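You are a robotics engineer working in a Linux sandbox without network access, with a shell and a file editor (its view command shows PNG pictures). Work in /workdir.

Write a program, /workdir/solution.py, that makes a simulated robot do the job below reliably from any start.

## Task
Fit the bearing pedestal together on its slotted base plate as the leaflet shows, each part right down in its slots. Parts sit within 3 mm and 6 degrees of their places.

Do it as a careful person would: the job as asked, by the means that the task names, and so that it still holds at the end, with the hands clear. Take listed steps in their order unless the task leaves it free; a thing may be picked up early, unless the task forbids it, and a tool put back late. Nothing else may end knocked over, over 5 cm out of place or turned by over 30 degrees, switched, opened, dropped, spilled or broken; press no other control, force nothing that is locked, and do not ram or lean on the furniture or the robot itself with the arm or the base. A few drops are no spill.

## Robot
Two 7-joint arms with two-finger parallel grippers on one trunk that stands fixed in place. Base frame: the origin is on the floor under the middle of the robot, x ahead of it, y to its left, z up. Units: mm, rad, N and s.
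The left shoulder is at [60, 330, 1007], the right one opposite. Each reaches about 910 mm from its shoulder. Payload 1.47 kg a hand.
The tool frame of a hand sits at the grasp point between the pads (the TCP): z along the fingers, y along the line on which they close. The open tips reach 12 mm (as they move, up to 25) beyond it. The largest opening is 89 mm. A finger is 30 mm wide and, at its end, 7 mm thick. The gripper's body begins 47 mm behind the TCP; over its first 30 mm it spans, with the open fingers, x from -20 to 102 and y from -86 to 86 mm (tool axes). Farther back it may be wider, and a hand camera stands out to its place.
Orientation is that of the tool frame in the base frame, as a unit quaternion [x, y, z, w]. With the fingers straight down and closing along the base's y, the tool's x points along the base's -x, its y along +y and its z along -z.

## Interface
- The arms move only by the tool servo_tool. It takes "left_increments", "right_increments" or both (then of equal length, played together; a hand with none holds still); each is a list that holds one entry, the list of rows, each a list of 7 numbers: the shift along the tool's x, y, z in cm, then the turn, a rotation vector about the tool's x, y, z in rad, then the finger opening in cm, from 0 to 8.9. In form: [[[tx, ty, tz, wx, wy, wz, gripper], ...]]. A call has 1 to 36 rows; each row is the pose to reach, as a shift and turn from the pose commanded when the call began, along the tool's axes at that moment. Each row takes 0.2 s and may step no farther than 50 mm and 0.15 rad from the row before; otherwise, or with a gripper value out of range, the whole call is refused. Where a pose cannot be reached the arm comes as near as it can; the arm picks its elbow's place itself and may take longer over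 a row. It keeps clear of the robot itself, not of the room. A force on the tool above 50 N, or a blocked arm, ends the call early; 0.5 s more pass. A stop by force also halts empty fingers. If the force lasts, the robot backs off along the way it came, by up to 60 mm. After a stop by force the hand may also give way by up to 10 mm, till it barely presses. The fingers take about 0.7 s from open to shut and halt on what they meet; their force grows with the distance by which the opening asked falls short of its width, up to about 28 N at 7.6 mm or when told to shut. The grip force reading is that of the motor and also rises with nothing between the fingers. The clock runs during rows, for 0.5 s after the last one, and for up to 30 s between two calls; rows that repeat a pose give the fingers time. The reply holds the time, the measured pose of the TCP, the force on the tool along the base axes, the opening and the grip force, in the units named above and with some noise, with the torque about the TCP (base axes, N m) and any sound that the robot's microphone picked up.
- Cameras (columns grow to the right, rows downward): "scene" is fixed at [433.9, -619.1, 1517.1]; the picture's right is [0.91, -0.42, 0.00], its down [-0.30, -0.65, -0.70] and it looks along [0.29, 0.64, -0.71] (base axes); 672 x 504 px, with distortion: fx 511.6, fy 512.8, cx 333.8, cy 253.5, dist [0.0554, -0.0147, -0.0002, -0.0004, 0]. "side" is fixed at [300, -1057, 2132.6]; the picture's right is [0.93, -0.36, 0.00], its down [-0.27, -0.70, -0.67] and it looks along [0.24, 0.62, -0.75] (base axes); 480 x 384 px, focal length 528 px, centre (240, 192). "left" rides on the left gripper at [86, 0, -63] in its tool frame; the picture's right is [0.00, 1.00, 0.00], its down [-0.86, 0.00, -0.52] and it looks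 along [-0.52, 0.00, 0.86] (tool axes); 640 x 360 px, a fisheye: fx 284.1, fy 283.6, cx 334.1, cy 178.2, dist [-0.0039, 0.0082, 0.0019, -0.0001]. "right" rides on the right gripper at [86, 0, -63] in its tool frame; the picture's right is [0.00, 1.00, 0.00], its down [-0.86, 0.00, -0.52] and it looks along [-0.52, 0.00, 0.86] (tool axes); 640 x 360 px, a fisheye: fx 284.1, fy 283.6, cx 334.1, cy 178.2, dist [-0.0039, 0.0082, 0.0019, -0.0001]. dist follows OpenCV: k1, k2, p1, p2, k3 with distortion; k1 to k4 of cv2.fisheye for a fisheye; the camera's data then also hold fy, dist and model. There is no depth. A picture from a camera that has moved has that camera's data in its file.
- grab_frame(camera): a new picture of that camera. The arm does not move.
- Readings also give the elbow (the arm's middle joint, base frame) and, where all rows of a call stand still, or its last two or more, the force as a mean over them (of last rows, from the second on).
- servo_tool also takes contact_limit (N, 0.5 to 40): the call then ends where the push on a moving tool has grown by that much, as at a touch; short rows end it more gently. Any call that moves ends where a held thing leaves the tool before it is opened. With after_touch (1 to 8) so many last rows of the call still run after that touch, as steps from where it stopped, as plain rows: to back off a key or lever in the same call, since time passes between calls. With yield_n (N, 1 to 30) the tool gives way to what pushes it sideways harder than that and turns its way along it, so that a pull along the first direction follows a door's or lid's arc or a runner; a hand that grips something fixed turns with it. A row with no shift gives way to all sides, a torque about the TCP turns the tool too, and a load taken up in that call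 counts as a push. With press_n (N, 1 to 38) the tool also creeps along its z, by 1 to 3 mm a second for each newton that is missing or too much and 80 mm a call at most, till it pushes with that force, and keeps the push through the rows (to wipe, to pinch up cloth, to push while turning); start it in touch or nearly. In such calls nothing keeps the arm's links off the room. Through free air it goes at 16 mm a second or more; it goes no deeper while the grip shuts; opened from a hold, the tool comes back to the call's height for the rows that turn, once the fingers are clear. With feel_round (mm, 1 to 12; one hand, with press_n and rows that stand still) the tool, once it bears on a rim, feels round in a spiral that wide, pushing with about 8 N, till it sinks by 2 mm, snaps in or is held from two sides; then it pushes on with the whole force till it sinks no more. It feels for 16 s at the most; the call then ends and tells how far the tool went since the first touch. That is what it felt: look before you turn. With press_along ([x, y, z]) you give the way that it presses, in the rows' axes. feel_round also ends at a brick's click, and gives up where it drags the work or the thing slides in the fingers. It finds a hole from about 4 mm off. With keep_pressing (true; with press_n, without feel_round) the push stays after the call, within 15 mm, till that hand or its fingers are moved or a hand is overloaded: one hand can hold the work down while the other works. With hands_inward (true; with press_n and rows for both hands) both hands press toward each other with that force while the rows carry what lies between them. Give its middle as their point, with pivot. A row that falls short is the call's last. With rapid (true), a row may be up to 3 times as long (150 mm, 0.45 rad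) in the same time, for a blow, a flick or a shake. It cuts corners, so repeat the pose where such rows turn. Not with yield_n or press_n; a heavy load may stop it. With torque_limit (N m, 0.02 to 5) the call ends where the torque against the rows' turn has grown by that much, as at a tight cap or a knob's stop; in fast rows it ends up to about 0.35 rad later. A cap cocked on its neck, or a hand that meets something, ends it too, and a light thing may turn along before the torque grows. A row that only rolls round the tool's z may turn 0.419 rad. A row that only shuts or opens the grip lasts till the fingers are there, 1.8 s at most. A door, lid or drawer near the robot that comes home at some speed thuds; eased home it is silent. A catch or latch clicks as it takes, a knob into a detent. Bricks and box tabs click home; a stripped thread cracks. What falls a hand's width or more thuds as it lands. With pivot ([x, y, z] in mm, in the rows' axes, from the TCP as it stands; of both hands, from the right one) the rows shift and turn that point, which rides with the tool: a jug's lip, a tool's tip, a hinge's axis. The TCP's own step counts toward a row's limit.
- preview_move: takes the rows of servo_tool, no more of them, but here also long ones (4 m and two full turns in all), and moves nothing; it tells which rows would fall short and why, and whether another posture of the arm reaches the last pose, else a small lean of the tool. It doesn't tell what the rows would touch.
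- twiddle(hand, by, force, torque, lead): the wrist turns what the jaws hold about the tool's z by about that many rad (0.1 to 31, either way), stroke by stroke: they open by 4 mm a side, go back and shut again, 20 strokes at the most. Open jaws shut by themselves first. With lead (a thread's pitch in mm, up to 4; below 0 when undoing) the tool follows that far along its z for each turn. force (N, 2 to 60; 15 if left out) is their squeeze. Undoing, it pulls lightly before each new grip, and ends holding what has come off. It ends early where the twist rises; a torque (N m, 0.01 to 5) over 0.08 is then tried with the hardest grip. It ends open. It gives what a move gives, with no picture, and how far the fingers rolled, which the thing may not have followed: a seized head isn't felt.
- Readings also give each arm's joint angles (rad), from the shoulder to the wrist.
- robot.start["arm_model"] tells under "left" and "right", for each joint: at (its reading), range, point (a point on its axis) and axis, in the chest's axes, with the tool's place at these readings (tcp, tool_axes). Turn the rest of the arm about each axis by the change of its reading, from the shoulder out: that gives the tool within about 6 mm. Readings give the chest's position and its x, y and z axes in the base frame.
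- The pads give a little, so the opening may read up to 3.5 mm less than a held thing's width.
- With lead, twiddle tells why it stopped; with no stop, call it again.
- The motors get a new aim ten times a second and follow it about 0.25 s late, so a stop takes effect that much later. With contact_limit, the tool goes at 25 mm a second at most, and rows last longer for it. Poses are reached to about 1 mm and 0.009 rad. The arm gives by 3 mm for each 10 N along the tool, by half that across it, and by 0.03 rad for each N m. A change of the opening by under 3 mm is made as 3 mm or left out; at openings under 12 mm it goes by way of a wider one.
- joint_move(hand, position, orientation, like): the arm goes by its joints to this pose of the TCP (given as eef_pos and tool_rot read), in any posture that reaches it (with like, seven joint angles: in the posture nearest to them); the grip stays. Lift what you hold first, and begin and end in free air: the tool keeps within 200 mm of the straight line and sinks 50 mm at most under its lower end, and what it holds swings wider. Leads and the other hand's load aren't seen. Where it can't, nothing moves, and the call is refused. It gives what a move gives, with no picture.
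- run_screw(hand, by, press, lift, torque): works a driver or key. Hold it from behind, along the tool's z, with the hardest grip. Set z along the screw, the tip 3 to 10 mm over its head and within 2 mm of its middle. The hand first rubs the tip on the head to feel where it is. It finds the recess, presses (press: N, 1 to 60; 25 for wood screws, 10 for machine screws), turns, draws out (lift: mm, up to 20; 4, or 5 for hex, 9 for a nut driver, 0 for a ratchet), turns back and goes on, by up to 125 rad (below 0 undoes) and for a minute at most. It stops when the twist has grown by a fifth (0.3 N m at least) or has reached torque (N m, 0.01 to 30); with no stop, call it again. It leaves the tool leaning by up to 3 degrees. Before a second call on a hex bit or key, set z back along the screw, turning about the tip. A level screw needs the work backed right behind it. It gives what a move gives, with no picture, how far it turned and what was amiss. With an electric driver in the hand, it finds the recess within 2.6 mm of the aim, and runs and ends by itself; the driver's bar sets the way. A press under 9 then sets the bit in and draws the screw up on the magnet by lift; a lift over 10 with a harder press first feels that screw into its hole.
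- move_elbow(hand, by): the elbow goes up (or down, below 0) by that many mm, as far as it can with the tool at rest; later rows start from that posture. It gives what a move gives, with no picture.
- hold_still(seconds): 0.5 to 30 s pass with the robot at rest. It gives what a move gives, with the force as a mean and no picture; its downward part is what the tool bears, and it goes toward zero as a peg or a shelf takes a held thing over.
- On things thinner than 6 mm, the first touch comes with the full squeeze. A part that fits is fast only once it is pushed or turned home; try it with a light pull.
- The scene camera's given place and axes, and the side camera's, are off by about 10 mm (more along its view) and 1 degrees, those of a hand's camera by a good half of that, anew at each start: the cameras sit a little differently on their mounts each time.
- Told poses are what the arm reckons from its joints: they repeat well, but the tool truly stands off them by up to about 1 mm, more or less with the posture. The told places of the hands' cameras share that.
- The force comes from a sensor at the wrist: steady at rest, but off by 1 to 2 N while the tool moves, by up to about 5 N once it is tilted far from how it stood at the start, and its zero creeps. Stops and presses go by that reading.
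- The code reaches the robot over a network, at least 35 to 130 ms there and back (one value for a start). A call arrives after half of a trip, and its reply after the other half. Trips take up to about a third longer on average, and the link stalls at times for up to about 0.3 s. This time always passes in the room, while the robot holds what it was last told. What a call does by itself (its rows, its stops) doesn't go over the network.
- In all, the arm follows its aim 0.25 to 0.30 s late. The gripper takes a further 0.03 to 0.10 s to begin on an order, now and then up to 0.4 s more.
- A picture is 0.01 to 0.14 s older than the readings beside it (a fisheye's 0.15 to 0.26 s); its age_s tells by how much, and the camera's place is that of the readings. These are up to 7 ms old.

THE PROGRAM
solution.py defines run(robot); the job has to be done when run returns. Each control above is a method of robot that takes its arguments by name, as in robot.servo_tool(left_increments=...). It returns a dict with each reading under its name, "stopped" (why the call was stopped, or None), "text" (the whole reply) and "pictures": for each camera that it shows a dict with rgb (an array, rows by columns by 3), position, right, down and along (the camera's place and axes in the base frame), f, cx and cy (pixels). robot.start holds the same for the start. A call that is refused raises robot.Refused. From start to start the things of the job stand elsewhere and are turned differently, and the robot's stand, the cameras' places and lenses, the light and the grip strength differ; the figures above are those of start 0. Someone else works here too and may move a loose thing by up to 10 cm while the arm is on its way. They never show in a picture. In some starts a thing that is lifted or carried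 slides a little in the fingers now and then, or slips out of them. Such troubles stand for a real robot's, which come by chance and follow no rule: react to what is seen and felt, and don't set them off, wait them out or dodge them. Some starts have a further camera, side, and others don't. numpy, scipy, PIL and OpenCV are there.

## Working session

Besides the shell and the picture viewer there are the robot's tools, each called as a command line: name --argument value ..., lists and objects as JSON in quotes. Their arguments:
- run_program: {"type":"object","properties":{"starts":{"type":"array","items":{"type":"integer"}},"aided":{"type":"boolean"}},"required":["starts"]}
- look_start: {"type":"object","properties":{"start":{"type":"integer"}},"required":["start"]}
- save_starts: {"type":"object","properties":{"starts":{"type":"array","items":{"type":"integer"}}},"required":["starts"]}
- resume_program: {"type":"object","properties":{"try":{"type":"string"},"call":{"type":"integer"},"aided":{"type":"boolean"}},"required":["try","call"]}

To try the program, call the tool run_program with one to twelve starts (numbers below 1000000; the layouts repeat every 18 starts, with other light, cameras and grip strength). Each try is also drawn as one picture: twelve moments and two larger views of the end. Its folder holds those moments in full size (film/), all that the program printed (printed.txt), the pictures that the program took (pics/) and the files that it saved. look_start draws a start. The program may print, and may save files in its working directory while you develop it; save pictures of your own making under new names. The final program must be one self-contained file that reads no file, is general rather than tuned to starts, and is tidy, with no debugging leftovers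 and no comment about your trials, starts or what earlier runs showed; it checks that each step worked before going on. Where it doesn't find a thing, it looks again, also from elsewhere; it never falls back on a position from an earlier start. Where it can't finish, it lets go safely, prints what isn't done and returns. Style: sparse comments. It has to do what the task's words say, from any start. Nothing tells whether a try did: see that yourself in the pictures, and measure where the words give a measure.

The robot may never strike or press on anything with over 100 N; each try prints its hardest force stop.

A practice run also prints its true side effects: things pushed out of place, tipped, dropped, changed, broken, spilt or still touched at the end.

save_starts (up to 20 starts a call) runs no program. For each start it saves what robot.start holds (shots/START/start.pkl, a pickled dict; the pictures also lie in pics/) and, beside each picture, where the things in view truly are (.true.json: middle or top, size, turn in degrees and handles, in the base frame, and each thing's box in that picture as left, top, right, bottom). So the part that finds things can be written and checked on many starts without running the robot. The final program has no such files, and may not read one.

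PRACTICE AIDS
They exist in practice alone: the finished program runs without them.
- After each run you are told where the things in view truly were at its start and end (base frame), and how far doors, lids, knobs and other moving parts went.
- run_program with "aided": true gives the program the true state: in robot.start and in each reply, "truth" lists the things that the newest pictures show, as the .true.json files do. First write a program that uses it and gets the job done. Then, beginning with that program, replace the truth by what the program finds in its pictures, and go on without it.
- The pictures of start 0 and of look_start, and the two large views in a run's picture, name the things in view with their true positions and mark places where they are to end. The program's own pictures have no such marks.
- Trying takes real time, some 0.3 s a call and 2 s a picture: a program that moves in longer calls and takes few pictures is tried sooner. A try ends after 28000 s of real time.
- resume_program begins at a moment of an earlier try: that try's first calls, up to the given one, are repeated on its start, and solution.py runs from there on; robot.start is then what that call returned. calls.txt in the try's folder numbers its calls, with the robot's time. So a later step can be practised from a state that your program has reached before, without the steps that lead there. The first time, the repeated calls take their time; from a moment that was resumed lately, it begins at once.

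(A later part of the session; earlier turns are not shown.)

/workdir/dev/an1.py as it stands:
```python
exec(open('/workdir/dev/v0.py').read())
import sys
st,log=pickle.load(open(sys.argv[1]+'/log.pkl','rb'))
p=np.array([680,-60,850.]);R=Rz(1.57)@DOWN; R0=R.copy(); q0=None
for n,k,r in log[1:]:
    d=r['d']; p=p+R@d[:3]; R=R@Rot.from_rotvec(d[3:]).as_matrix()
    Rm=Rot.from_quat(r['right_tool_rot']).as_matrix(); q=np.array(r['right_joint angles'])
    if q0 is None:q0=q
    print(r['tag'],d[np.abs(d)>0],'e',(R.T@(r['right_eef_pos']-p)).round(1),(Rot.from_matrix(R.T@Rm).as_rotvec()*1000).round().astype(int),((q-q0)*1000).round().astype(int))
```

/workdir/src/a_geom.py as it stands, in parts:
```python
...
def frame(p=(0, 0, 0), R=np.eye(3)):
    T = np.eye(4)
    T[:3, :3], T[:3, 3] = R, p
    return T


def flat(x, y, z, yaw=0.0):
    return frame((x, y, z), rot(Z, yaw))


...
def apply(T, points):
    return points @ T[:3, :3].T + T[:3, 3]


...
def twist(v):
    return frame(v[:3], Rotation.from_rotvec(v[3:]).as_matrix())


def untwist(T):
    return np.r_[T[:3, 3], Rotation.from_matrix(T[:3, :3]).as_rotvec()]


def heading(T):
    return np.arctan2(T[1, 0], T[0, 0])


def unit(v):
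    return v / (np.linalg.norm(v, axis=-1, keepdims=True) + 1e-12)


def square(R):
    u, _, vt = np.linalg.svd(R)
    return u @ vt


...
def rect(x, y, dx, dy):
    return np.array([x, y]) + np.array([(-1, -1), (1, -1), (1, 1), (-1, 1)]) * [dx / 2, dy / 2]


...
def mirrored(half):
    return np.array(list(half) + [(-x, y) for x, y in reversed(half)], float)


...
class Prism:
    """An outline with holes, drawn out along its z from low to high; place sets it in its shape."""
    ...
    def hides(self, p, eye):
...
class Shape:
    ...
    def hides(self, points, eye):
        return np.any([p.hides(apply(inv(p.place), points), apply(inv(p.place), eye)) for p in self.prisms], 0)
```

```bash
cd /workdir; python3 dev/an1.py runs/006_start17 | tr -s ' '
```

```text
init [40.] e [-0.1 -0.3 -0.2] [-3 0 2] [0 0 0 0 0 0 0]
zero [] e [ 0.3 -0.2 -0.1] [-3 0 2] [ 0 -2 0 3 0 -1 0]
zero [] e [ 0.3 -0.2 -0.1] [-3 0 2] [ 0 -2 0 3 0 -1 0]
zero [] e [ 0.3 -0.2 -0.1] [-3 0 2] [ 0 -2 0 3 0 -1 0]
sw [0.25] e [ 0. -0.2 -0.1] [-3 0 2] [ 0 -2 0 3 0 -1 0]
sw [0.25] e [-0.2 -0.2 -0.1] [-3 0 2] [ 0 -2 0 3 0 -1 0]
sw [0.25] e [-0.5 -0.2 -0.1] [-3 0 2] [ 0 -2 0 3 0 -1 0]
sw [0.25] e [-0.7 -0.2 -0.1] [-3 0 2] [ 0 -2 0 3 0 -1 0]
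sw [0.25] e [-0. 0.3 0. ] [-3 0 2] [ 0 -5 0 9 0 -5 0]
sw [0.25] e [-0.3 0.2 0. ] [-3 0 2] [ 0 -5 0 9 0 -3 0]
sw [0.25] e [-0.6 0.3 0. ] [-3 0 2] [ 0 -5 0 9 0 -3 0]
sw [0.25] e [-0.8 0.3 0. ] [-3 0 2] [ 0 -5 0 9 0 -3 0]
sw [0.25] e [-1. 0.3 0. ] [-3 0 2] [ 0 -5 0 9 0 -3 0]
sw [0.25] e [-0. -0.1 0.1] [-3 0 2] [-4 -5 -2 9 1 -3 -3]
sw [-0.25] e [ 0.2 -0.1 0.1] [-3 0 2] [-2 -5 -2 9 0 -3 -3]
sw [-0.25] e [-0.5 -0.5 0. ] [-3 0 2] [-2 -2 0 3 0 -1 -2]
sw [-0.25] e [-0.2 -0.5 0. ] [-3 0 2] [-2 -2 0 3 0 -1 -2]
sw [-0.25] e [-0.5 0.4 -0.3] [-3 0 2] [ 0 -5 0 9 0 -3 0]
sw [-0.25] e [-0.1 0.4 -0.2] [-3 0 2] [ 0 -5 0 9 0 -3 0]
sw [-0.25] e [ 0. 0.4 -0.2] [-3 0 2] [ 0 -5 0 9 0 -3 0]
sw [-0.25] e [-0.8 -0. -0.1] [-3 0 2] [ 0 -2 0 3 0 -1 0]
sw [-0.25] e [-0.4 -0. -0.1] [-3 0 2] [ 0 -2 0 3 0 -1 0]
sw [-0.25] e [-0.2 -0. -0.2] [-3 0 2] [ 0 -2 0 3 0 -1 0]
sw [-0.25] e [ 0.1 -0. -0.2] [-3 0 2] [ 0 -2 0 3 0 -1 0]
sw [0.25] e [ 0.1 -0.3 -0.2] [-3 0 2] [ 0 -2 0 3 0 -1 0]
sw [0.25] e [ 0.1 -0.5 -0.2] [-3 0 2] [ 0 -2 0 3 0 -1 0]
sw [0.25] e [-0.1 0.1 0. ] [-3 0 2] [ 1 -5 0 9 0 -3 2]
sw [0.25] e [-0.1 -0.3 0. ] [-3 0 2] [ 1 -5 0 9 0 -3 2]
sw [0.25] e [ 0. -0.6 0. ] [-3 0 2] [ 1 -5 0 9 0 -3 2]
sw [0.25] e [-0.1 -0.8 0. ] [-3 0 2] [ 1 -5 0 9 0 -3 2]
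sw [0.25] e [ 0. -1.1 0. ] [-3 0 2] [ 1 -5 0 9 0 -3 2]
sw [0.25] e [-0.1 -1.3 0. ] [-3 0 2] [ 1 -5 0 9 0 -3 2]
sw [0.25] e [-0.6 -0.2 0. ] [-3 0 2] [ 3 -7 0 16 0 -7 2]
sw [0.25] e [-0.6 -0.7 -0.2] [-3 0 2] [ 3 -7 0 14 0 -7 2]
sw [-0.25] e [-0.6 -0.4 -0.2] [-3 0 2] [ 3 -7 0 14 0 -7 2]
sw [-0.25] e [-0.6 -0.1 -0.2] [-3 0 2] [ 3 -7 0 14 0 -7 2]
sw [-0.25] e [-0.6 0.1 -0.2] [-3 0 2] [ 3 -7 0 14 0 -7 2]
sw [-0.25] e [-0.2 -0.6 0. ] [-3 0 2] [ 1 -5 0 9 0 -3 2]
sw [-0.25] e [-0.2 -0.2 0. ] [-3 0 2] [ 1 -5 0 9 0 -3 2]
sw [-0.25] e [-0.2 0. 0. ] [-3 0 2] [ 1 -5 0 9 0 -3 2]
sw [-0.25] e [-0.2 0.3 0. ] [-3 0 2] [ 1 -5 0 9 0 -3 2]
sw [-0.25] e [-0.2 0.5 0. ] [-3 0 2] [ 1 -5 0 9 0 -3 2]
sw [-0.25] e [ 0.5 -0.4 -0.3] [-3 0 2] [ 0 -2 -2 3 1 -1 0]
sw [-0.25] e [ 0.4 -0. -0.3] [-3 0 2] [ 0 -2 -2 3 1 -1 0]
sw [0.002] e [ 0.4 -0. -0.3] [-3 0 0] [ 0 -2 -2 3 1 -1 0]
sw [0.002] e [ 0.4 -0. -0.3] [-3 0 -2] [ 0 -2 -2 3 1 -1 0]
sw [0.002] e [ 0.4 -0. -0.3] [-3 0 -4] [ 0 -2 -2 3 1 -1 0]
sw [0.002] e [ 0.4 -0. -0.3] [-3 0 -6] [ 0 -2 -2 3 1 -1 0]
sw [0.002] e [ 0.4 -0. -0.3] [-3 0 1] [ 1 -2 -4 3 1 -1 9]
sw [0.002] e [ 0.4 -0. -0.3] [-3 0 -1] [ 1 -2 -2 3 1 -1 9]
sw [0.002] e [ 0.4 -0. -0.3] [-3 0 -3] [ 1 -2 -2 3 1 -1 9]
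sw [0.002] e [ 0.4 -0. -0.3] [-3 0 -5] [ 1 -2 -2 3 1 -1 9]
sw [0.002] e [ 0.4 -0.1 -0.3] [-1 1 1] [ 1 -2 -6 3 3 -1 16]
sw [0.002] e [ 0.4 -0. -0.3] [-1 1 -1] [ 1 -2 -4 3 3 -1 16]
sw [-0.002] e [ 0.4 -0. -0.3] [-1 1 1] [ 1 -2 -4 3 3 -1 16]
sw [-0.002] e [ 0.4 -0. -0.3] [-1 1 3] [ 1 -2 -4 3 3 -1 16]
sw [-0.002] e [ 0.4 -0. -0.3] [-3 0 -3] [ 1 -2 -2 3 1 -1 9]
sw [-0.002] e [ 0.4 -0. -0.3] [-3 0 -1] [ 1 -2 -4 3 1 -1 9]
sw [-0.002] e [ 0.4 -0.1 -0.3] [-3 0 1] [ 1 -2 -4 3 1 -1 9]
sw [-0.002] e [ 0.4 -0. -0.3] [-3 0 3] [ 1 -2 -4 3 1 -1 9]
sw [-0.002] e [ 0.4 -0. -0.3] [-1 -1 -4] [ 0 -2 -2 3 1 -1 0]
sw [-0.002] e [ 0.4 -0.1 -0.4] [-1 -1 -2] [ 0 -2 -2 3 1 -1 0]
sw [-0.002] e [ 0.4 -0.1 -0.4] [-1 -1 0] [ 0 -2 -2 3 1 -1 0]
sw [-0.002] e [ 0.4 -0.1 -0.4] [-1 -1 2] [ 0 -2 -2 3 1 -1 0]
up [-10.] e [ 0.3 -0.1 0.8] [-1 -1 2] [ 1 -12 -2 -4 0 18 0]
down [10.] e [ 0.2 -0.2 -0.3] [-1 -1 2] [ 1 -2 -2 2 1 -1 0]
up [-10.] e [0.6 0.2 0.6] [-1 1 2] [ 1 -14 -4 0 1 16 0]
down [10.] e [-0. -0.1 -0.8] [0 0 2] [ 1 -2 -4 2 3 0 0]
up [-10.] e [0.5 0.4 0.3] [-1 1 2] [ 1 -14 -6 -2 1 18 0]
down [10.] e [-0.2 -0.2 -0.4] [0 0 2] [ 1 0 -4 0 3 0 0]
up [-10.] e [0.4 0.6 0.8] [-1 1 2] [ 3 -14 -6 -2 3 16 0]
down [10.] e [-0.1 -0.1 -1. ] [0 0 2] [ 3 -2 -6 3 5 0 -2]
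up [ 0.3 0.3 -10. ] e [0.1 0.3 0.5] [-1 -1 2] [ 3 -14 -7 -2 3 16 0]
down [10.] e [-0.2 -0.2 0. ] [-1 -1 2] [ 3 0 -6 2 5 -1 -2]
up [ 0.3 0.3 -10. ] e [-0.1 -0.3 0.6] [-1 -1 2] [ 3 -14 -7 -2 5 16 -2]
down [10.] e [-0.2 -0.3 -0.7] [-1 -1 2] [ 3 -4 -7 5 5 -1 -2]
up [ 0.3 0.3 -10. ] e [-0.3 -0.5 -0.1] [-1 -1 2] [ 3 -16 -9 0 5 16 -2]
down [10.] e [-0.2 -0.1 -0.8] [-1 -1 2] [ 5 -5 -7 9 7 -3 -3]
up [ 0.3 0.3 -10. ] e [ 0.6 -0.4 -0.5] [0 0 2] [ 3 -21 -9 9 7 13 -3]
down [10.] e [ 0. -0.4 0.3] [-1 -1 2] [ 5 -7 -9 14 7 -7 -3]
dz [1.] e [0.2 0.1 0.1] [-1 -1 2] [ 5 -7 -9 16 7 -8 -3]
dz [1.] e [ 0.1 -0. 0.4] [-1 -1 2] [ 5 -5 -9 17 8 -12 -3]
dz [1.] e [ 0.3 -0. 0.3] [-1 -1 2] [ 5 -4 -9 19 8 -14 -3]
dz [1.] e [ 0.3 0.1 -0.6] [-1 -1 2] [ 5 -4 -9 19 8 -14 -3]
dz [1.] e [ 0.4 0.1 -0.3] [-1 -1 2] [ 5 -4 -9 19 8 -15 -5]
dz [1.] e [ 0.5 -0.1 0.2] [-1 -1 2] [ 5 0 -9 19 8 -19 -5]
dz [1.] e [ 0.2 -0.2 0.3] [-1 -1 2] [ 5 2 -9 19 8 -21 -5]
dz [1.] e [ 0.3 -0.2 0.2] [-1 -1 2] [ 5 3 -9 21 8 -22 -5]
dz [1.] e [0.5 0.1 0.5] [-1 -1 2] [ 5 3 -9 23 8 -26 -5]
dz [1.] e [ 0.4 0.1 -0.6] [-1 -1 2] [ 5 3 -9 23 8 -26 -5]
up [-10.] e [ 0.6 -0. 0.1] [-1 -1 2] [ 5 -9 -11 17 8 -8 -5]
downc [10.] e [ 0.3 -0.1 0.7] [-1 -1 2] [ 5 7 -9 19 10 -26 -5]
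up [-10.] e [ 0.1 -0.4 -0.2] [0 0 2] [ 5 -7 -11 14 8 -7 -5]
downc [10.] e [0.2 0.3 0.1] [-1 -1 2] [ 7 5 -11 23 10 -26 -5]
up [-10.] e [ 0.3 -0. -0.7] [-1 -1 2] [ 7 -9 -13 16 10 -7 -5]
downc [10.] e [ 0.1 -0.3 0.2] [-1 -1 2] [ 7 7 -11 19 12 -24 -5]
```

```bash
cd /workdir; cat > src/c_view.py <<'E'


# ---------------------------------------------------------------- pictures

def lookup(image, u, v):
    return cv2.remap(image, u.astype(np.float32), v.astype(np.float32), cv2.INTER_LINEAR)


class View:
    """A hand camera's picture, with the pose of the tool and the opening when it was taken."""

    def __init__(self, picture, tcp, opening, hand):
        self.picture, self.opening, self.hand = picture, opening, hand
        axes = square(np.c_[picture["right"], picture["down"], picture["along"]])
        self.tool = frame(tcp, axes @ NOMINAL_MOUNT[:3, :3].T)
        self.linear = (np.asarray(picture["rgb"], np.float32) / 255) ** 2.2
        self.height, self.width = self.linear.shape[:2]
        self._free = self._outlines = None

    @property
    def pose(self):
        return self.tool @ self.hand.mount

    def project(self, points):
        c = self.picture
        q = apply(inv(self.pose), points)
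        r = np.hypot(q[..., 0], q[..., 1]) + 1e-9
        angle = np.minimum(np.arctan2(r, q[..., 2]), 1.6)
        scale = angle * np.polyval([*c["dist"][3::-1], 1], angle ** 2) / r
        return q[..., :2] * scale[..., None] * [c["f"], c["fy"]] + [c["cx"], c["cy"]]

    def free(self, uv):
        """Whether these pixels show the room, and not the lens's rim or the fingers."""
        if self._free is None:
            v, u = np.mgrid[:self.height, :self.width]
            mask = (np.hypot(u - self.picture["cx"], v - self.picture["cy"]) < 1.08 * self.picture["f"]).astype(np.uint8)
            for low, high in finger_boxes(self.opening):
                corners = np.array(list(itertools.product(*zip(low - 1.0, high + 1.0))))
                hull = cv2.convexHull(self.project(apply(self.tool, corners)).round().astype(np.int32))
                cv2.fillConvexPoly(mask, hull, 0)
            mask[:3] = mask[-3:] = mask[:, :3] = mask[:, -3:] = 0
            self._free = mask > 0
        i = np.clip(uv + 0.5, 0, [self.width - 1, self.height - 1]).astype(int)
        return self._free[i[..., 1], i[..., 0]]

    def outlines(self):
        """For each of eight directions, how many pixels away the next edge is."""
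        if self._outlines is None:
            image = cv2.GaussianBlur(self.linear ** 0.45, (0, 0), 0.8) * 255
            gx, gy = (cv2.Sobel(image, cv2.CV_32F, *d) for d in ((1, 0), (0, 1)))
            edges = cv2.Canny(gx.astype(np.int16), gy.astype(np.int16), 18, 36, L2gradient=True) > 0
            turn = np.arctan2(2 * (gx * gy).sum(2), (gx * gx - gy * gy).sum(2))
            self._outlines = np.array([
                cv2.distanceTransform(np.uint8(~edges | (np.cos(turn - k * np.pi / 4) < 0.75)), cv2.DIST_L2, 3)
                for k in range(8)]).clip(0, 30).astype(np.float16)
        return self._outlines

    def trace(self, shape, pose, others=()):
        """The shape's edge points that can be seen, their pixels, and the normals there."""
        e, eye = shape.edges, apply(inv(pose), self.pose[:3, 3])
        sight = unit(eye - e[:, :3])
        one, two = (sight * e[:, 6:9]).sum(1), (sight * e[:, 9:12]).sum(1)
        e = e[(np.maximum(one, two) > 0) & ((e[:, 12] == 0) | (one * two < 0))]
        e = e[self.free(self.project(apply(pose, e[:, :3])))]
        lifted = e[:, :3] + 0.4 * (e[:, 6:9] + e[:, 9:12])
        seen = ~shape.hides(lifted, eye)
        lifted = apply(pose, lifted)
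        for other, at in others:
            if seen.any():
                seen[seen] = ~other.hides(apply(inv(at), lifted[seen]), apply(inv(at), self.pose[:3, 3]))
        e = e[seen]
        uv = self.project(apply(pose, e[:, :3]))
        along = self.project(apply(pose, e[:, :3] + e[:, 3:6])) - uv
        long = np.linalg.norm(along, axis=1) * np.linalg.norm(e[:, :3] - eye, axis=1) > 0.15 * self.picture["f"]
        return e[long, :3], uv[long], unit(along[long, ::-1] * [1, -1])

    def crossings(self, uv, normal, reach):
        """Offsets along the normals at which the picture has an edge, and each edge's contrast."""
        s = np.arange(-reach - 1, reach + 1.1, 0.5)
        line = uv[:, None] + s[:, None] * normal[:, None]
        side = (normal[:, ::-1] * [1, -1])[:, None]
        profile = sum(cv2.remap(self.linear, np.float32(line + k * side), None, cv2.INTER_CUBIC) for k in (-1, 0, 1)) / 3
        slope = np.linalg.norm(profile[:, 2:] - profile[:, :-2], axis=2)
        a, b, c = slope[:, :-2], slope[:, 1:-1], slope[:, 2:]
        contrast = b / (np.linalg.norm(profile[:, 2:-2], axis=2) + 0.01) ** 0.55
        offset = s[2:-2] + 0.25 * (a - c) / np.minimum(a - 2 * b + c, -1e-9)
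        peak = (b >= a) & (b > c) & (contrast > 0.02)
        return np.where(peak, offset, 99.0), np.where(peak, contrast, 0.0)

    def slopes(self, points, pose):
        """How the pixels move with a small twist of the pose."""
        steps = np.r_[0.1, 0.1, 0.1, 1e-3, 1e-3, 1e-3]
        uv = self.project(apply(pose, points))
        return np.stack([(self.project(apply(pose @ twist(d), points)) - uv) / s
                         for d, s in zip(np.diag(steps), steps)], -1)


class Fit:
    def __init__(self, pose, share=0.0, count=0, weight=np.zeros((6, 6))):
        self.pose, self.share, self.count, self.weight = pose, share, count, weight


def search(shape, pose, views, spans, others=(), cell=1.5, keep=1):
    """The poses on a grid of twists (half widths in spans) whose edges lie best on the pictures' edges."""
    steps = np.r_[cell, cell, cell, [cell * 1.4 / shape.radius] * 3]
    axes = [np.arange(-round(w / s), round(w / s) + 1) * s for w, s in zip(spans, steps)]
    grid = np.stack(np.meshgrid(*axes, indexing="ij"), -1).reshape(-1, 6)
    turns = Rotation.from_rotvec(grid[:, 3:]).as_matrix()
    score, total = np.zeros(len(grid)), 0
    for view in views:
        points, _, normal = view.trace(shape, pose, others)
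        if len(points) < 8:
            continue
        some = np.random.default_rng(0).permutation(len(points))[:160]
        points, normal = points[some], normal[some]
        way = np.round(np.arctan2(normal[:, 1], normal[:, 0]) * 8 / np.pi).astype(int) % 8
        blur = max(1.2, 0.7 * cell * view.picture["f"] / np.linalg.norm(view.pose[:3, 3] - pose[:3, 3]))
        for part in np.array_split(np.arange(len(grid)), 1 + len(grid) // 2000):
            uv = view.project(apply(pose, points @ turns[part].transpose(0, 2, 1) + grid[part, None, :3]))
            i = np.clip(uv + 0.5, 0, [view.width - 1, view.height - 1]).astype(int)
            gap = view.outlines()[way, i[..., 1], i[..., 0]].astype(np.float32)
            score[part] += np.exp(-0.5 * (gap / blur) ** 2).sum(1)
        total += len(points)
    score -= 1e-4 * max(total, 1) * np.linalg.norm(grid / steps, axis=1)
    block = score.reshape([len(a) for a in axes])
    peaks = np.flatnonzero(block == ndimage.maximum_filter(block, 3))
    return [pose @ twist(grid[i]) for i in peaks[np.argsort(-score[peaks])[:keep]]]


def fit(shape, pose, views, slack, others=(), reaches=(4, 2.5, 1.5), prior=None):
    """Draws the shape's edges onto the pictures' edges; slack is how far each twist from the prior may go."""
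    prior = pose if prior is None else prior
    stiffness = np.diag(1 / np.square(slack))
    for reach in reaches:
        rows = []
        for view in views:
            points, uv, normal = view.trace(shape, pose, others)
            if len(points):
                rows.append((np.einsum("ni,nij->nj", normal, view.slopes(points, pose)), *view.crossings(uv, normal, reach)))
        if sum(len(r[0]) for r in rows) < 12:
            return Fit(pose)
        J, offsets, contrast = (np.concatenate(r) for r in zip(*rows))
        trust = contrast / (contrast + 0.08)
        away, d, n = untwist(inv(prior) @ pose), np.zeros(6), np.arange(len(J))
        for width in np.geomspace(reach * 0.6, max(0.3, reach * 0.2), 8):
            miss = offsets - (J @ d)[:, None]
            weights = trust / (1 + (miss / width) ** 2) ** 2
            best = weights.argmax(1)
            miss, w = miss[n, best], weights[n, best]
            weight = J.T @ (J * w[:, None])
            d += np.linalg.solve(weight + stiffness, J.T @ (w * miss) - stiffness @ (away + d))
        pose = pose @ twist(d)
    hits = np.abs(miss) < 0.7
    return Fit(pose, hits.mean(), hits.sum(), weight)
E
cat > src/b_parts.py <<'E'


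# ---------------------------------------------------------------- the parts, their boards and the gripper

def plate(outline, holes=()):
    return Shape(Prism(outline, -2.5, 2.5, holes, UPRIGHT), step=2.5)


def tab(x, length):
    return [(x - length / 2, 0), (x - length / 2, -7), (x + length / 2, -7), (x + length / 2, 0)]


def fourfold(make):
    return [make(a, b) for a in (1, -1) for b in (1, -1)]


BASE = Shape(Prism(rect(0, 0, 260, 160), -8, 0, [
    rect(116, 0, 5.6, 24.6), rect(-116, 0, 5.6, 24.6),
    *fourfold(lambda a, b: rect(47 * a, 19 * b, 24.6, 5.6)),
    *fourfold(lambda a, b: rect(24 * a, 40 * b, 5.6, 18.6)),
    *fourfold(lambda a, b: rect(70 * a, 46 * b, 5.6, 18.6)),
    *fourfold(lambda a, b: arc(108 * a, 58 * b, 6.6, 16))]), step=4)
WEB = plate(mirrored([*tab(47, 24), (90, 0), (90, 60), (72.8, 60), (72.8, 30), (67.2, 30), (67.2, 60),
                      (57, 60), (57, 67), (37, 67), (37, 60)]))
RIB = plate(mirrored([(16.2, 0), (16.2, 30), (21.8, 30), (21.8, 0), *tab(46, 18), (65, 0), (65, 14), (29, 60)]))
GUSSET = plate([(-18, 0), *tab(0, 18), (25, 0), (25, 12), (-9, 50), (-18, 50)])
LUG = plate([(-22, 0), *tab(0, 24), (22, 0), *arc(0, 30, 22, 17, 0, np.pi)], [arc(0, 32, 8.5, 16)])
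TOP = Shape(Prism(rect(0, 0, 156, 58), -8, 0, [
    arc(47, 0, 8.3, 20), arc(-47, 0, 8.3, 20), *fourfold(lambda a, b: rect(47 * a, 19 * b, 20.6, 5.6))]))
BOSS = Shape(Prism(arc(0, 0, 13), 0, 18, [arc(0, 0, 5, 16)]), Prism(arc(0, 0, 8), -7, 0), step=3.0)
LARGE_BOARD = Shape(Prism(rect(0, 0, 230, 170), -18, 0, [arc(40, -55, 8.5, 16), arc(90, -55, 8.5, 16)]), step=5)
SMALL_BOARD = Shape(Prism(rect(0, 0, 230, 150), -18, 0), step=5)

NOMINAL_MOUNT = frame((86.1, 0, -63.4), rot(Y, -0.5437) @ rot(Z, np.pi / 2))


def tip_depth(opening):
    return np.interp(opening, [0, 12, 26, 40, 58, 70, 89], [23.6, 24.3, 24.4, 23.3, 20.6, 17.6, 11.6])


def finger_boxes(opening):
    tip, inner = tip_depth(opening), opening / 2
    right = [((-15, inner, tip - 39), (15, inner + 7, tip)),
             ((-8, inner + 7, tip - 39), (8, inner + 14, tip - 9)),
             ((-14, inner + 1, tip - 52), (14, inner + 22, tip - 39)),
             ((-13, inner - 5, -47), (13, inner + 46, tip - 52))]
    flip = np.array([1, -1, 1])
    boxes = [(np.array(a, float), np.array(b, float)) for a, b in right]
    boxes += [(a * flip, b * flip) for a, b in boxes]
    return [(np.minimum(a, b), np.maximum(a, b)) for a, b in boxes]
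E
cat > dev/d0.py <<'E'
import pickle,glob,json,time,sys
for f in('a_geom','b_parts','c_view'): exec(open(f'/workdir/src/{f}.py').read())
class H:
    def __init__(s,x=np.zeros(6)): s.mount=NOMINAL_MOUNT@twist(x)
def loadviews(path,hands):
    st,log=pickle.load(open(path,'rb')); V=[]; last=st
    for n,k,r in log:
        if 'left_eef_pos' in r: last=r
        if n=='grab_frame' and k['camera'] in hands:
            h=k['camera']; v=View(r['pictures'][h],last[h+'_eef_pos'],last[h+'_grip_width'],hands[h]); v.name=h; v.r=last; v.truth=r.get('truth'); V.append(v)
    return st,V
def save(n,im): cv2.imwrite('/workdir/pics/'+n+'.png',np.ascontiguousarray(im[...,::-1]))
def draw(v,items,s=2,others=None,crop=None):
    im=cv2.resize(np.asarray(v.picture['rgb']),None,fx=s,fy=s,interpolation=cv2.INTER_CUBIC); allp=[]
    for k,(sh,T) in enumerate(items):
        P,uv,n=v.trace(sh,T,[o for o in (others if others is not None else items) if o[1] is not T])
        if not len(P): continue
        off,c=v.crossings(uv,n,1.5); ok=np.abs(off).min(1)<.7; allp.append(uv)
        for p,o in zip(uv,ok): cv2.circle(im,tuple(int(x) for x in ((p+.5)*s-.5)*8),8,(0,255,0) if o else (255,0,0),-1,cv2.LINE_AA,3)
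    if crop and allp:
        c=(np.vstack(allp).min(0)+np.vstack(allp).max(0))/2*s
        im=cv2.getRectSubPix(im,crop,(float(int(c[0])),float(int(c[1]))))
    return im
def tile(ims,cols):
    ims=list(ims)
    while len(ims)%cols: ims.append(ims[0]*0)
    return np.vstack([np.hstack(ims[i:i+cols]) for i in range(0,len(ims),cols)])
def show(T): return f"{T[:3,3].round(2)} yaw {np.degrees(heading(T)):.2f} up {np.degrees(T[2,:2]).round(2)}"
def ortho(v,T,w,h,s=4):
    U,W=np.meshgrid((np.arange(int(w*s))+.5)/s-w/2,h/2-(np.arange(int(h*s))+.5)/s)
    uv=v.project(apply(T,np.stack([U,W,0*U],-1))).astype(np.float32)
    return cv2.remap(np.asarray(v.picture['rgb']),uv[...,0],uv[...,1],cv2.INTER_CUBIC)
np.set_printoptions(suppress=True,linewidth=160)
E
cat > dev/t1.py <<'E'
exec(open('/workdir/dev/d0.py').read())
from scipy.optimize import least_squares
hands={h:H() for h in HANDS}
st,V=loadviews('/workdir/runs/004_start17/log.pkl',hands)
T0=flat(509,54,748,np.radians(13))
for h,I in(('left',range(8)),('right',range(20,26))):
    F=[]
    for i in I:
        t=time.time(); T=search(BASE,T0,[V[i]],[10,10,0,0,0,.02],cell=2)[0]; t1=time.time(); f=fit(BASE,T,[V[i]],[20,20,20,.05,.05,.05]); F.append(f); print(i,show(f.pose),f.share.round(2),f.count,round(t1-t,2),round(time.time()-t1,2))
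    def res(z):
        return np.ravel([untwist(inv(T0@twist(z[6:]))@V[i].pose@twist(z[:6])@inv(V[i].pose)@f.pose)*[1,1,1,150,150,150] for i,f in zip(I,F)])
    s=least_squares(res,np.zeros(12)); print(s.x[:3].round(2),np.degrees(s.x[3:6]).round(2),show(T0@twist(s.x[6:]))); print(s.fun.reshape(-1,6).std(0).round(2))
    hands[h].mount=NOMINAL_MOUNT@twist(s.x[:6])
pickle.dump({h:hands[h].mount for h in HANDS},open('/workdir/dev/m17.pkl','wb'))
E
python3 dev/t1.py
```

```text
0 [513.99  57.47 748.24] yaw 13.26 up [ 0.29 -0.37] 0.86 521 0.07 0.01
1 [505.51  59.28 748.25] yaw 13.27 up [0.44 0.28] 0.88 497 0.05 0.01
2 [503.75  50.82 748.36] yaw 13.23 up [-0.17  0.38] 0.86 520 0.04 0.01
3 [512.29  49.13 748.31] yaw 13.28 up [-0.38 -0.24] 0.86 480 0.04 0.01
4 [513.22  57.2  751.1 ] yaw 13.00 up [ 0.2 -0.3] 0.88 488 0.04 0.01
5 [505.84  58.38 751.06] yaw 13.06 up [0.36 0.07] 0.89 516 0.05 0.01
6 [504.67  51.28 751.09] yaw 13.00 up [-0.19  0.48] 0.87 480 0.05 0.01
7 [511.95  49.93 751.12] yaw 13.08 up [-0.31 -0.06] 0.85 491 0.04 0.01
[-3.4  -5.1  -0.11] [0.19 0.39 0.08] [508.9   54.19 747.88] yaw 13.20 up [0.03 0.03]
[0.05 0.04 0.04 0.21 0.09 0.08]
20 [510.93  56.34 745.36] yaw 12.78 up [-0.07 -0.35] 0.85 482 0.04 0.01
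21 [505.85  57.21 745.18] yaw 12.82 up [ 0.11 -0.02] 0.87 519 0.05 0.01
22 [504.84  52.52 745.39] yaw 12.85 up [-0.08  0.13] 0.88 500 0.05 0.01
23 [510.45  52.01 745.8 ] yaw 12.82 up [-0.39  0.04] 0.87 473 0.04 0.01
24 [510.38  56.99 745.85] yaw 12.90 up [-0.41 -0.41] 0.87 531 0.05 0.01
25 [505.32  51.85 745.83] yaw 12.91 up [0.13 0.25] 0.88 538 0.04 0.01
[ 2.92 -1.98 -2.01] [-0.27  0.06 -0.49] [507.84  54.46 747.09] yaw 13.31 up [-0.12 -0.1 ]
[0.17 0.09 0.16 0.15 0.12 0.09]
```

```bash
cd /workdir; cat > dev/t2.py <<'E'
exec(open('/workdir/dev/d0.py').read())
hands={h:H() for h in HANDS}; M=pickle.load(open('/workdir/dev/m17.pkl','rb'))
for h in HANDS: hands[h].mount=M[h]
st,V=loadviews('/workdir/runs/004_start17/log.pkl',hands)
r=np.radians
W={'lb':[LARGE_BOARD,flat(607,396,758,r(-100))],'sb':[SMALL_BOARD,flat(561,-234,758,r(-115))],
'w0':[WEB,flat(664,386,758,r(-100))],'w1':[WEB,flat(615,395,758,r(-100))],'l0':[LUG,flat(570,485,758,r(-10))],'l1':[LUG,flat(561,435,758,r(-10))],
'r0':[RIB,flat(599,-150,758,r(-25))],'r1':[RIB,flat(578,-197,758,r(-25))],
'top':[TOP,flat(403,386,758,r(-113))@frame(R=rot(X,r(-20)))],'b':[BOSS,flat(576,234,747,0)]}
for k,(x,y,a) in enumerate([(592,-270,-25),(567,-325,-25),(513,-234,155),(488,-288,155)]): W[f'g{k}']=[GUSSET,flat(x,y,758,r(a))@frame((-3.5,0,0))]
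VI={'lb':range(8,15),'sb':range(26,33),'w':range(8,15),'l':range(8,15),'r':range(26,33),'g':range(26,33),'t':range(15,18),'b':[18,19,10,9,2,6]}
def vs(k): return [V[i] for i in VI.get(k,VI.get(k[0]))]
oth=lambda k:[tuple(w) for j,w in W.items() if j!=k]
for k in W:
    sh,T=W[k]
    if k=='top':
        T=max((fit(sh,search(sh,flat(403,386,758,r(-113))@frame(R=rot(X,r(a))),vs(k),[4,4,4,0,0,0])[0],vs(k),[5,5,5,.1,.1,.1]) for a in(-20,20)),key=lambda f:f.share).pose
    if k=='lb': T=search(sh,T,vs(k),[14,14,0,0,0,.03],oth(k),2)[0]
    f=fit(sh,T,vs(k),[3,3,2,.05,.05,.05],oth(k)); W[k][1]=f.pose; print(k,show(f.pose),f.share.round(2),f.count)
for k in W:
    if k[0] in 'wlrg' and k!='lb': print(k,show(inv(W['lb' if k[0] in 'wl' else 'sb'][1])@W[k][1]))
def dims(make,d,keys,fix=()):
    d=np.array(d,float)
    for it in range(4):
        sh=make(*d); D=[]
        for j in range(len(d)):
            e=d.copy(); e[j]+=1e-3; D.append((make(*e).points-sh.points)/1e-3)
        D=np.array(D); rows=[]
        for a,k in enumerate(keys):
            T=W[k][1]
            for v in vs(k):
                P,uv,n=v.trace(sh,T,oth(k))
                if not len(P): continue
                off,c=v.crossings(uv,n,2); j=(c/(c+.08)/(1+off**2)**2).argmax(1); o=off[np.arange(len(P)),j]
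                idx=np.abs(sh.points[None]-P[:,None]).sum(2).argmin(1)
                J=np.einsum('ni,nij->nj',n,v.slopes(P,T)); A=np.zeros((len(P),len(d)+6*len(keys)))
                A[:,:len(d)]=np.einsum('nj,dnj->nd',J[:,:3],D[:,idx]); A[:,len(d)+6*a:len(d)+6*a+6]=J; rows.append(np.c_[A,o][abs(o)<2])
        A=np.vstack(rows); J,o=A[:,:-1],A[:,-1]; w=np.ones(len(o)); pr=np.r_[np.ones(len(d))*.5,np.tile([1,1,1,1e3,1e3,1e3],len(keys))]
        for _ in range(8):
            z=np.linalg.solve(J.T@(J*w[:,None])+np.diag(pr),J.T@(w*o)); w=1/(1+((o-J@z)/.4)**2)**2
        d+=z[:len(d)]
        for a,k in enumerate(keys): W[k][1]=W[k][1]@twist(z[len(d)+6*a:len(d)+6*a+6]); W[k][0]=make(*d)
    print(keys,d.round(2),[W[k][1][2,3].round(2) for k in keys])
dims(lambda L,h,s0,s1,sd,t0,t1,th:plate(mirrored([*tab(47, 24), (L, 0), (L, h), (s1, h), (s1, sd), (s0, sd), (s0, h),(t1, h), (t1, th), (t0, th), (t0, h)])),[90,60,67.2,72.8,30,37,57,67],['w0','w1'])
dims(lambda s0,s1,sd,L,toe,tp,h:plate(mirrored([(s0, 0), (s0, sd), (s1, sd), (s1, 0), *tab(46, 18), (L, 0), (L, toe), (tp, h)])),[16.2,21.8,30,65,14,29,60],['r0','r1'])
dims(lambda a,toe,tp,h:plate([(-18, 0), *tab(0, 18), (a, 0), (a, toe), (tp, h), (-18, h)]),[25,12,-9,50],['g0','g1','g2','g3'])
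dims(lambda w,c,hz,hr:plate([(-w, 0), *tab(0, 24), (w, 0), *arc(0, c, w, 17, 0, np.pi)], [arc(0, hz, hr, 16)]),[22,30,32,8.5],['l0','l1'])
dims(lambda L,B,hx,hr,sx,sy,sl,sw:Shape(Prism(rect(0, 0, L, B), -8, 0, [arc(hx, 0, hr, 20), arc(-hx, 0, hr, 20), *fourfold(lambda a, b: rect(sx * a, sy * b, sl, sw))])),[156,58,47,8.3,47,19,20.6,5.6],['top'])
dims(lambda R,h,hr,sr:Shape(Prism(arc(0, 0, R), 0, h, [arc(0, 0, hr, 16)]), Prism(arc(0, 0, sr), -7, 0), step=3.0),[13,18,5,8],['b'])
it=[tuple(w) for w in W.values()]
save('o',tile([draw(V[i],it,2,crop=None)[:560,240:1100] for i in(9,14,15,18,27,32)],2))
E
python3 dev/t2.py
```

```text
lb [606.96 396.29 757.83] yaw -100.47 up [-0.13  0.02] 0.82 1006
sb [ 559.87 -233.4   756.88] yaw -114.77 up [ 0.13 -0.15] 0.95 883
w0 [664.16 385.81 757.84] yaw -100.53 up [0.  0.2] 0.83 1539
w1 [615.01 395.07 757.78] yaw -100.51 up [-0.03  0.24] 0.83 1692
l0 [570.48 484.88 757.79] yaw -10.24 up [0.24 0.46] 0.77 612
l1 [561.21 435.62 757.86] yaw -10.83 up [0.06 0.23] 0.78 600
r0 [ 598.76 -149.64  757.01] yaw -24.75 up [-0.06 -0.01] 0.89 1091
r1 [ 576.6  -196.95  757.03] yaw -24.84 up [-0.14 -0.1 ] 0.88 1235
top [402.16 386.33 757.08] yaw -112.79 up [-0.15 20.28] 0.79 853
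b [575.96 234.06 746.99] yaw 0.09 up [0.02 0.16] 0.92 399
g0 [ 587.85 -268.12  757.47] yaw -25.11 up [-0.4  0.3] 0.8 543
g1 [ 562.71 -323.05  757.45] yaw -25.08 up [-0.45 -0.56] 0.82 511
g2 [ 515.24 -234.88  757.64] yaw 155.25 up [-0.51  0.41] 0.85 545
g3 [ 490.06 -289.36  757.66] yaw 155.07 up [-0.02  0.24] 0.85 498
w0 [-0.08 58.15 -0.02] yaw -0.06 up [0.13 0.18]
w1 [-0.26  8.14 -0.05] yaw -0.04 up [0.1  0.22]
l0 [-80.48 -51.97  -0.2 ] yaw 90.23 up [0.21 0.34]
l1 [-30.36 -52.13  -0.02] yaw 89.64 up [0.04 0.1 ]
r0 [-92.35   0.21   0.34] yaw 90.02 up [0.09 0.12]
r1 [-40.1   -0.09   0.24] yaw 89.94 up [0.01 0.03]
g0 [19.8  39.95  0.65] yaw 89.66 up [-0.26  0.43]
g1 [80.21 40.15  0.5 ] yaw 89.70 up [-0.3  -0.43]
g2 [ 20.05 -39.9    0.61] yaw -89.98 up [-0.66  0.28]
g3 [ 80.07 -39.94   0.5 ] yaw -90.15 up [-0.17  0.11]
['w0', 'w1'] [89.7  60.04 66.92 72.92 29.81 37.89 56.16 66.91] [np.float64(757.8), np.float64(757.7)]
['r0', 'r1'] [16.12 21.92 30.55 64.91 13.91 29.09 59.68] [np.float64(757.3), np.float64(757.25)]
['g0', 'g1', 'g2', 'g3'] [25.04 12.28 -8.11 50.13] [np.float64(756.91), np.float64(757.28), np.float64(757.07), np.float64(757.55)]
['l0', 'l1'] [21.9  30.28 31.21  8.62] [np.float64(757.66), np.float64(757.72)]
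['top'] [155.14  57.48  46.99   8.52  46.95  18.92  19.11   6.06] [np.float64(757.43)]
['b'] [12.99 18.07  4.99  7.62] [np.float64(746.93)]
```

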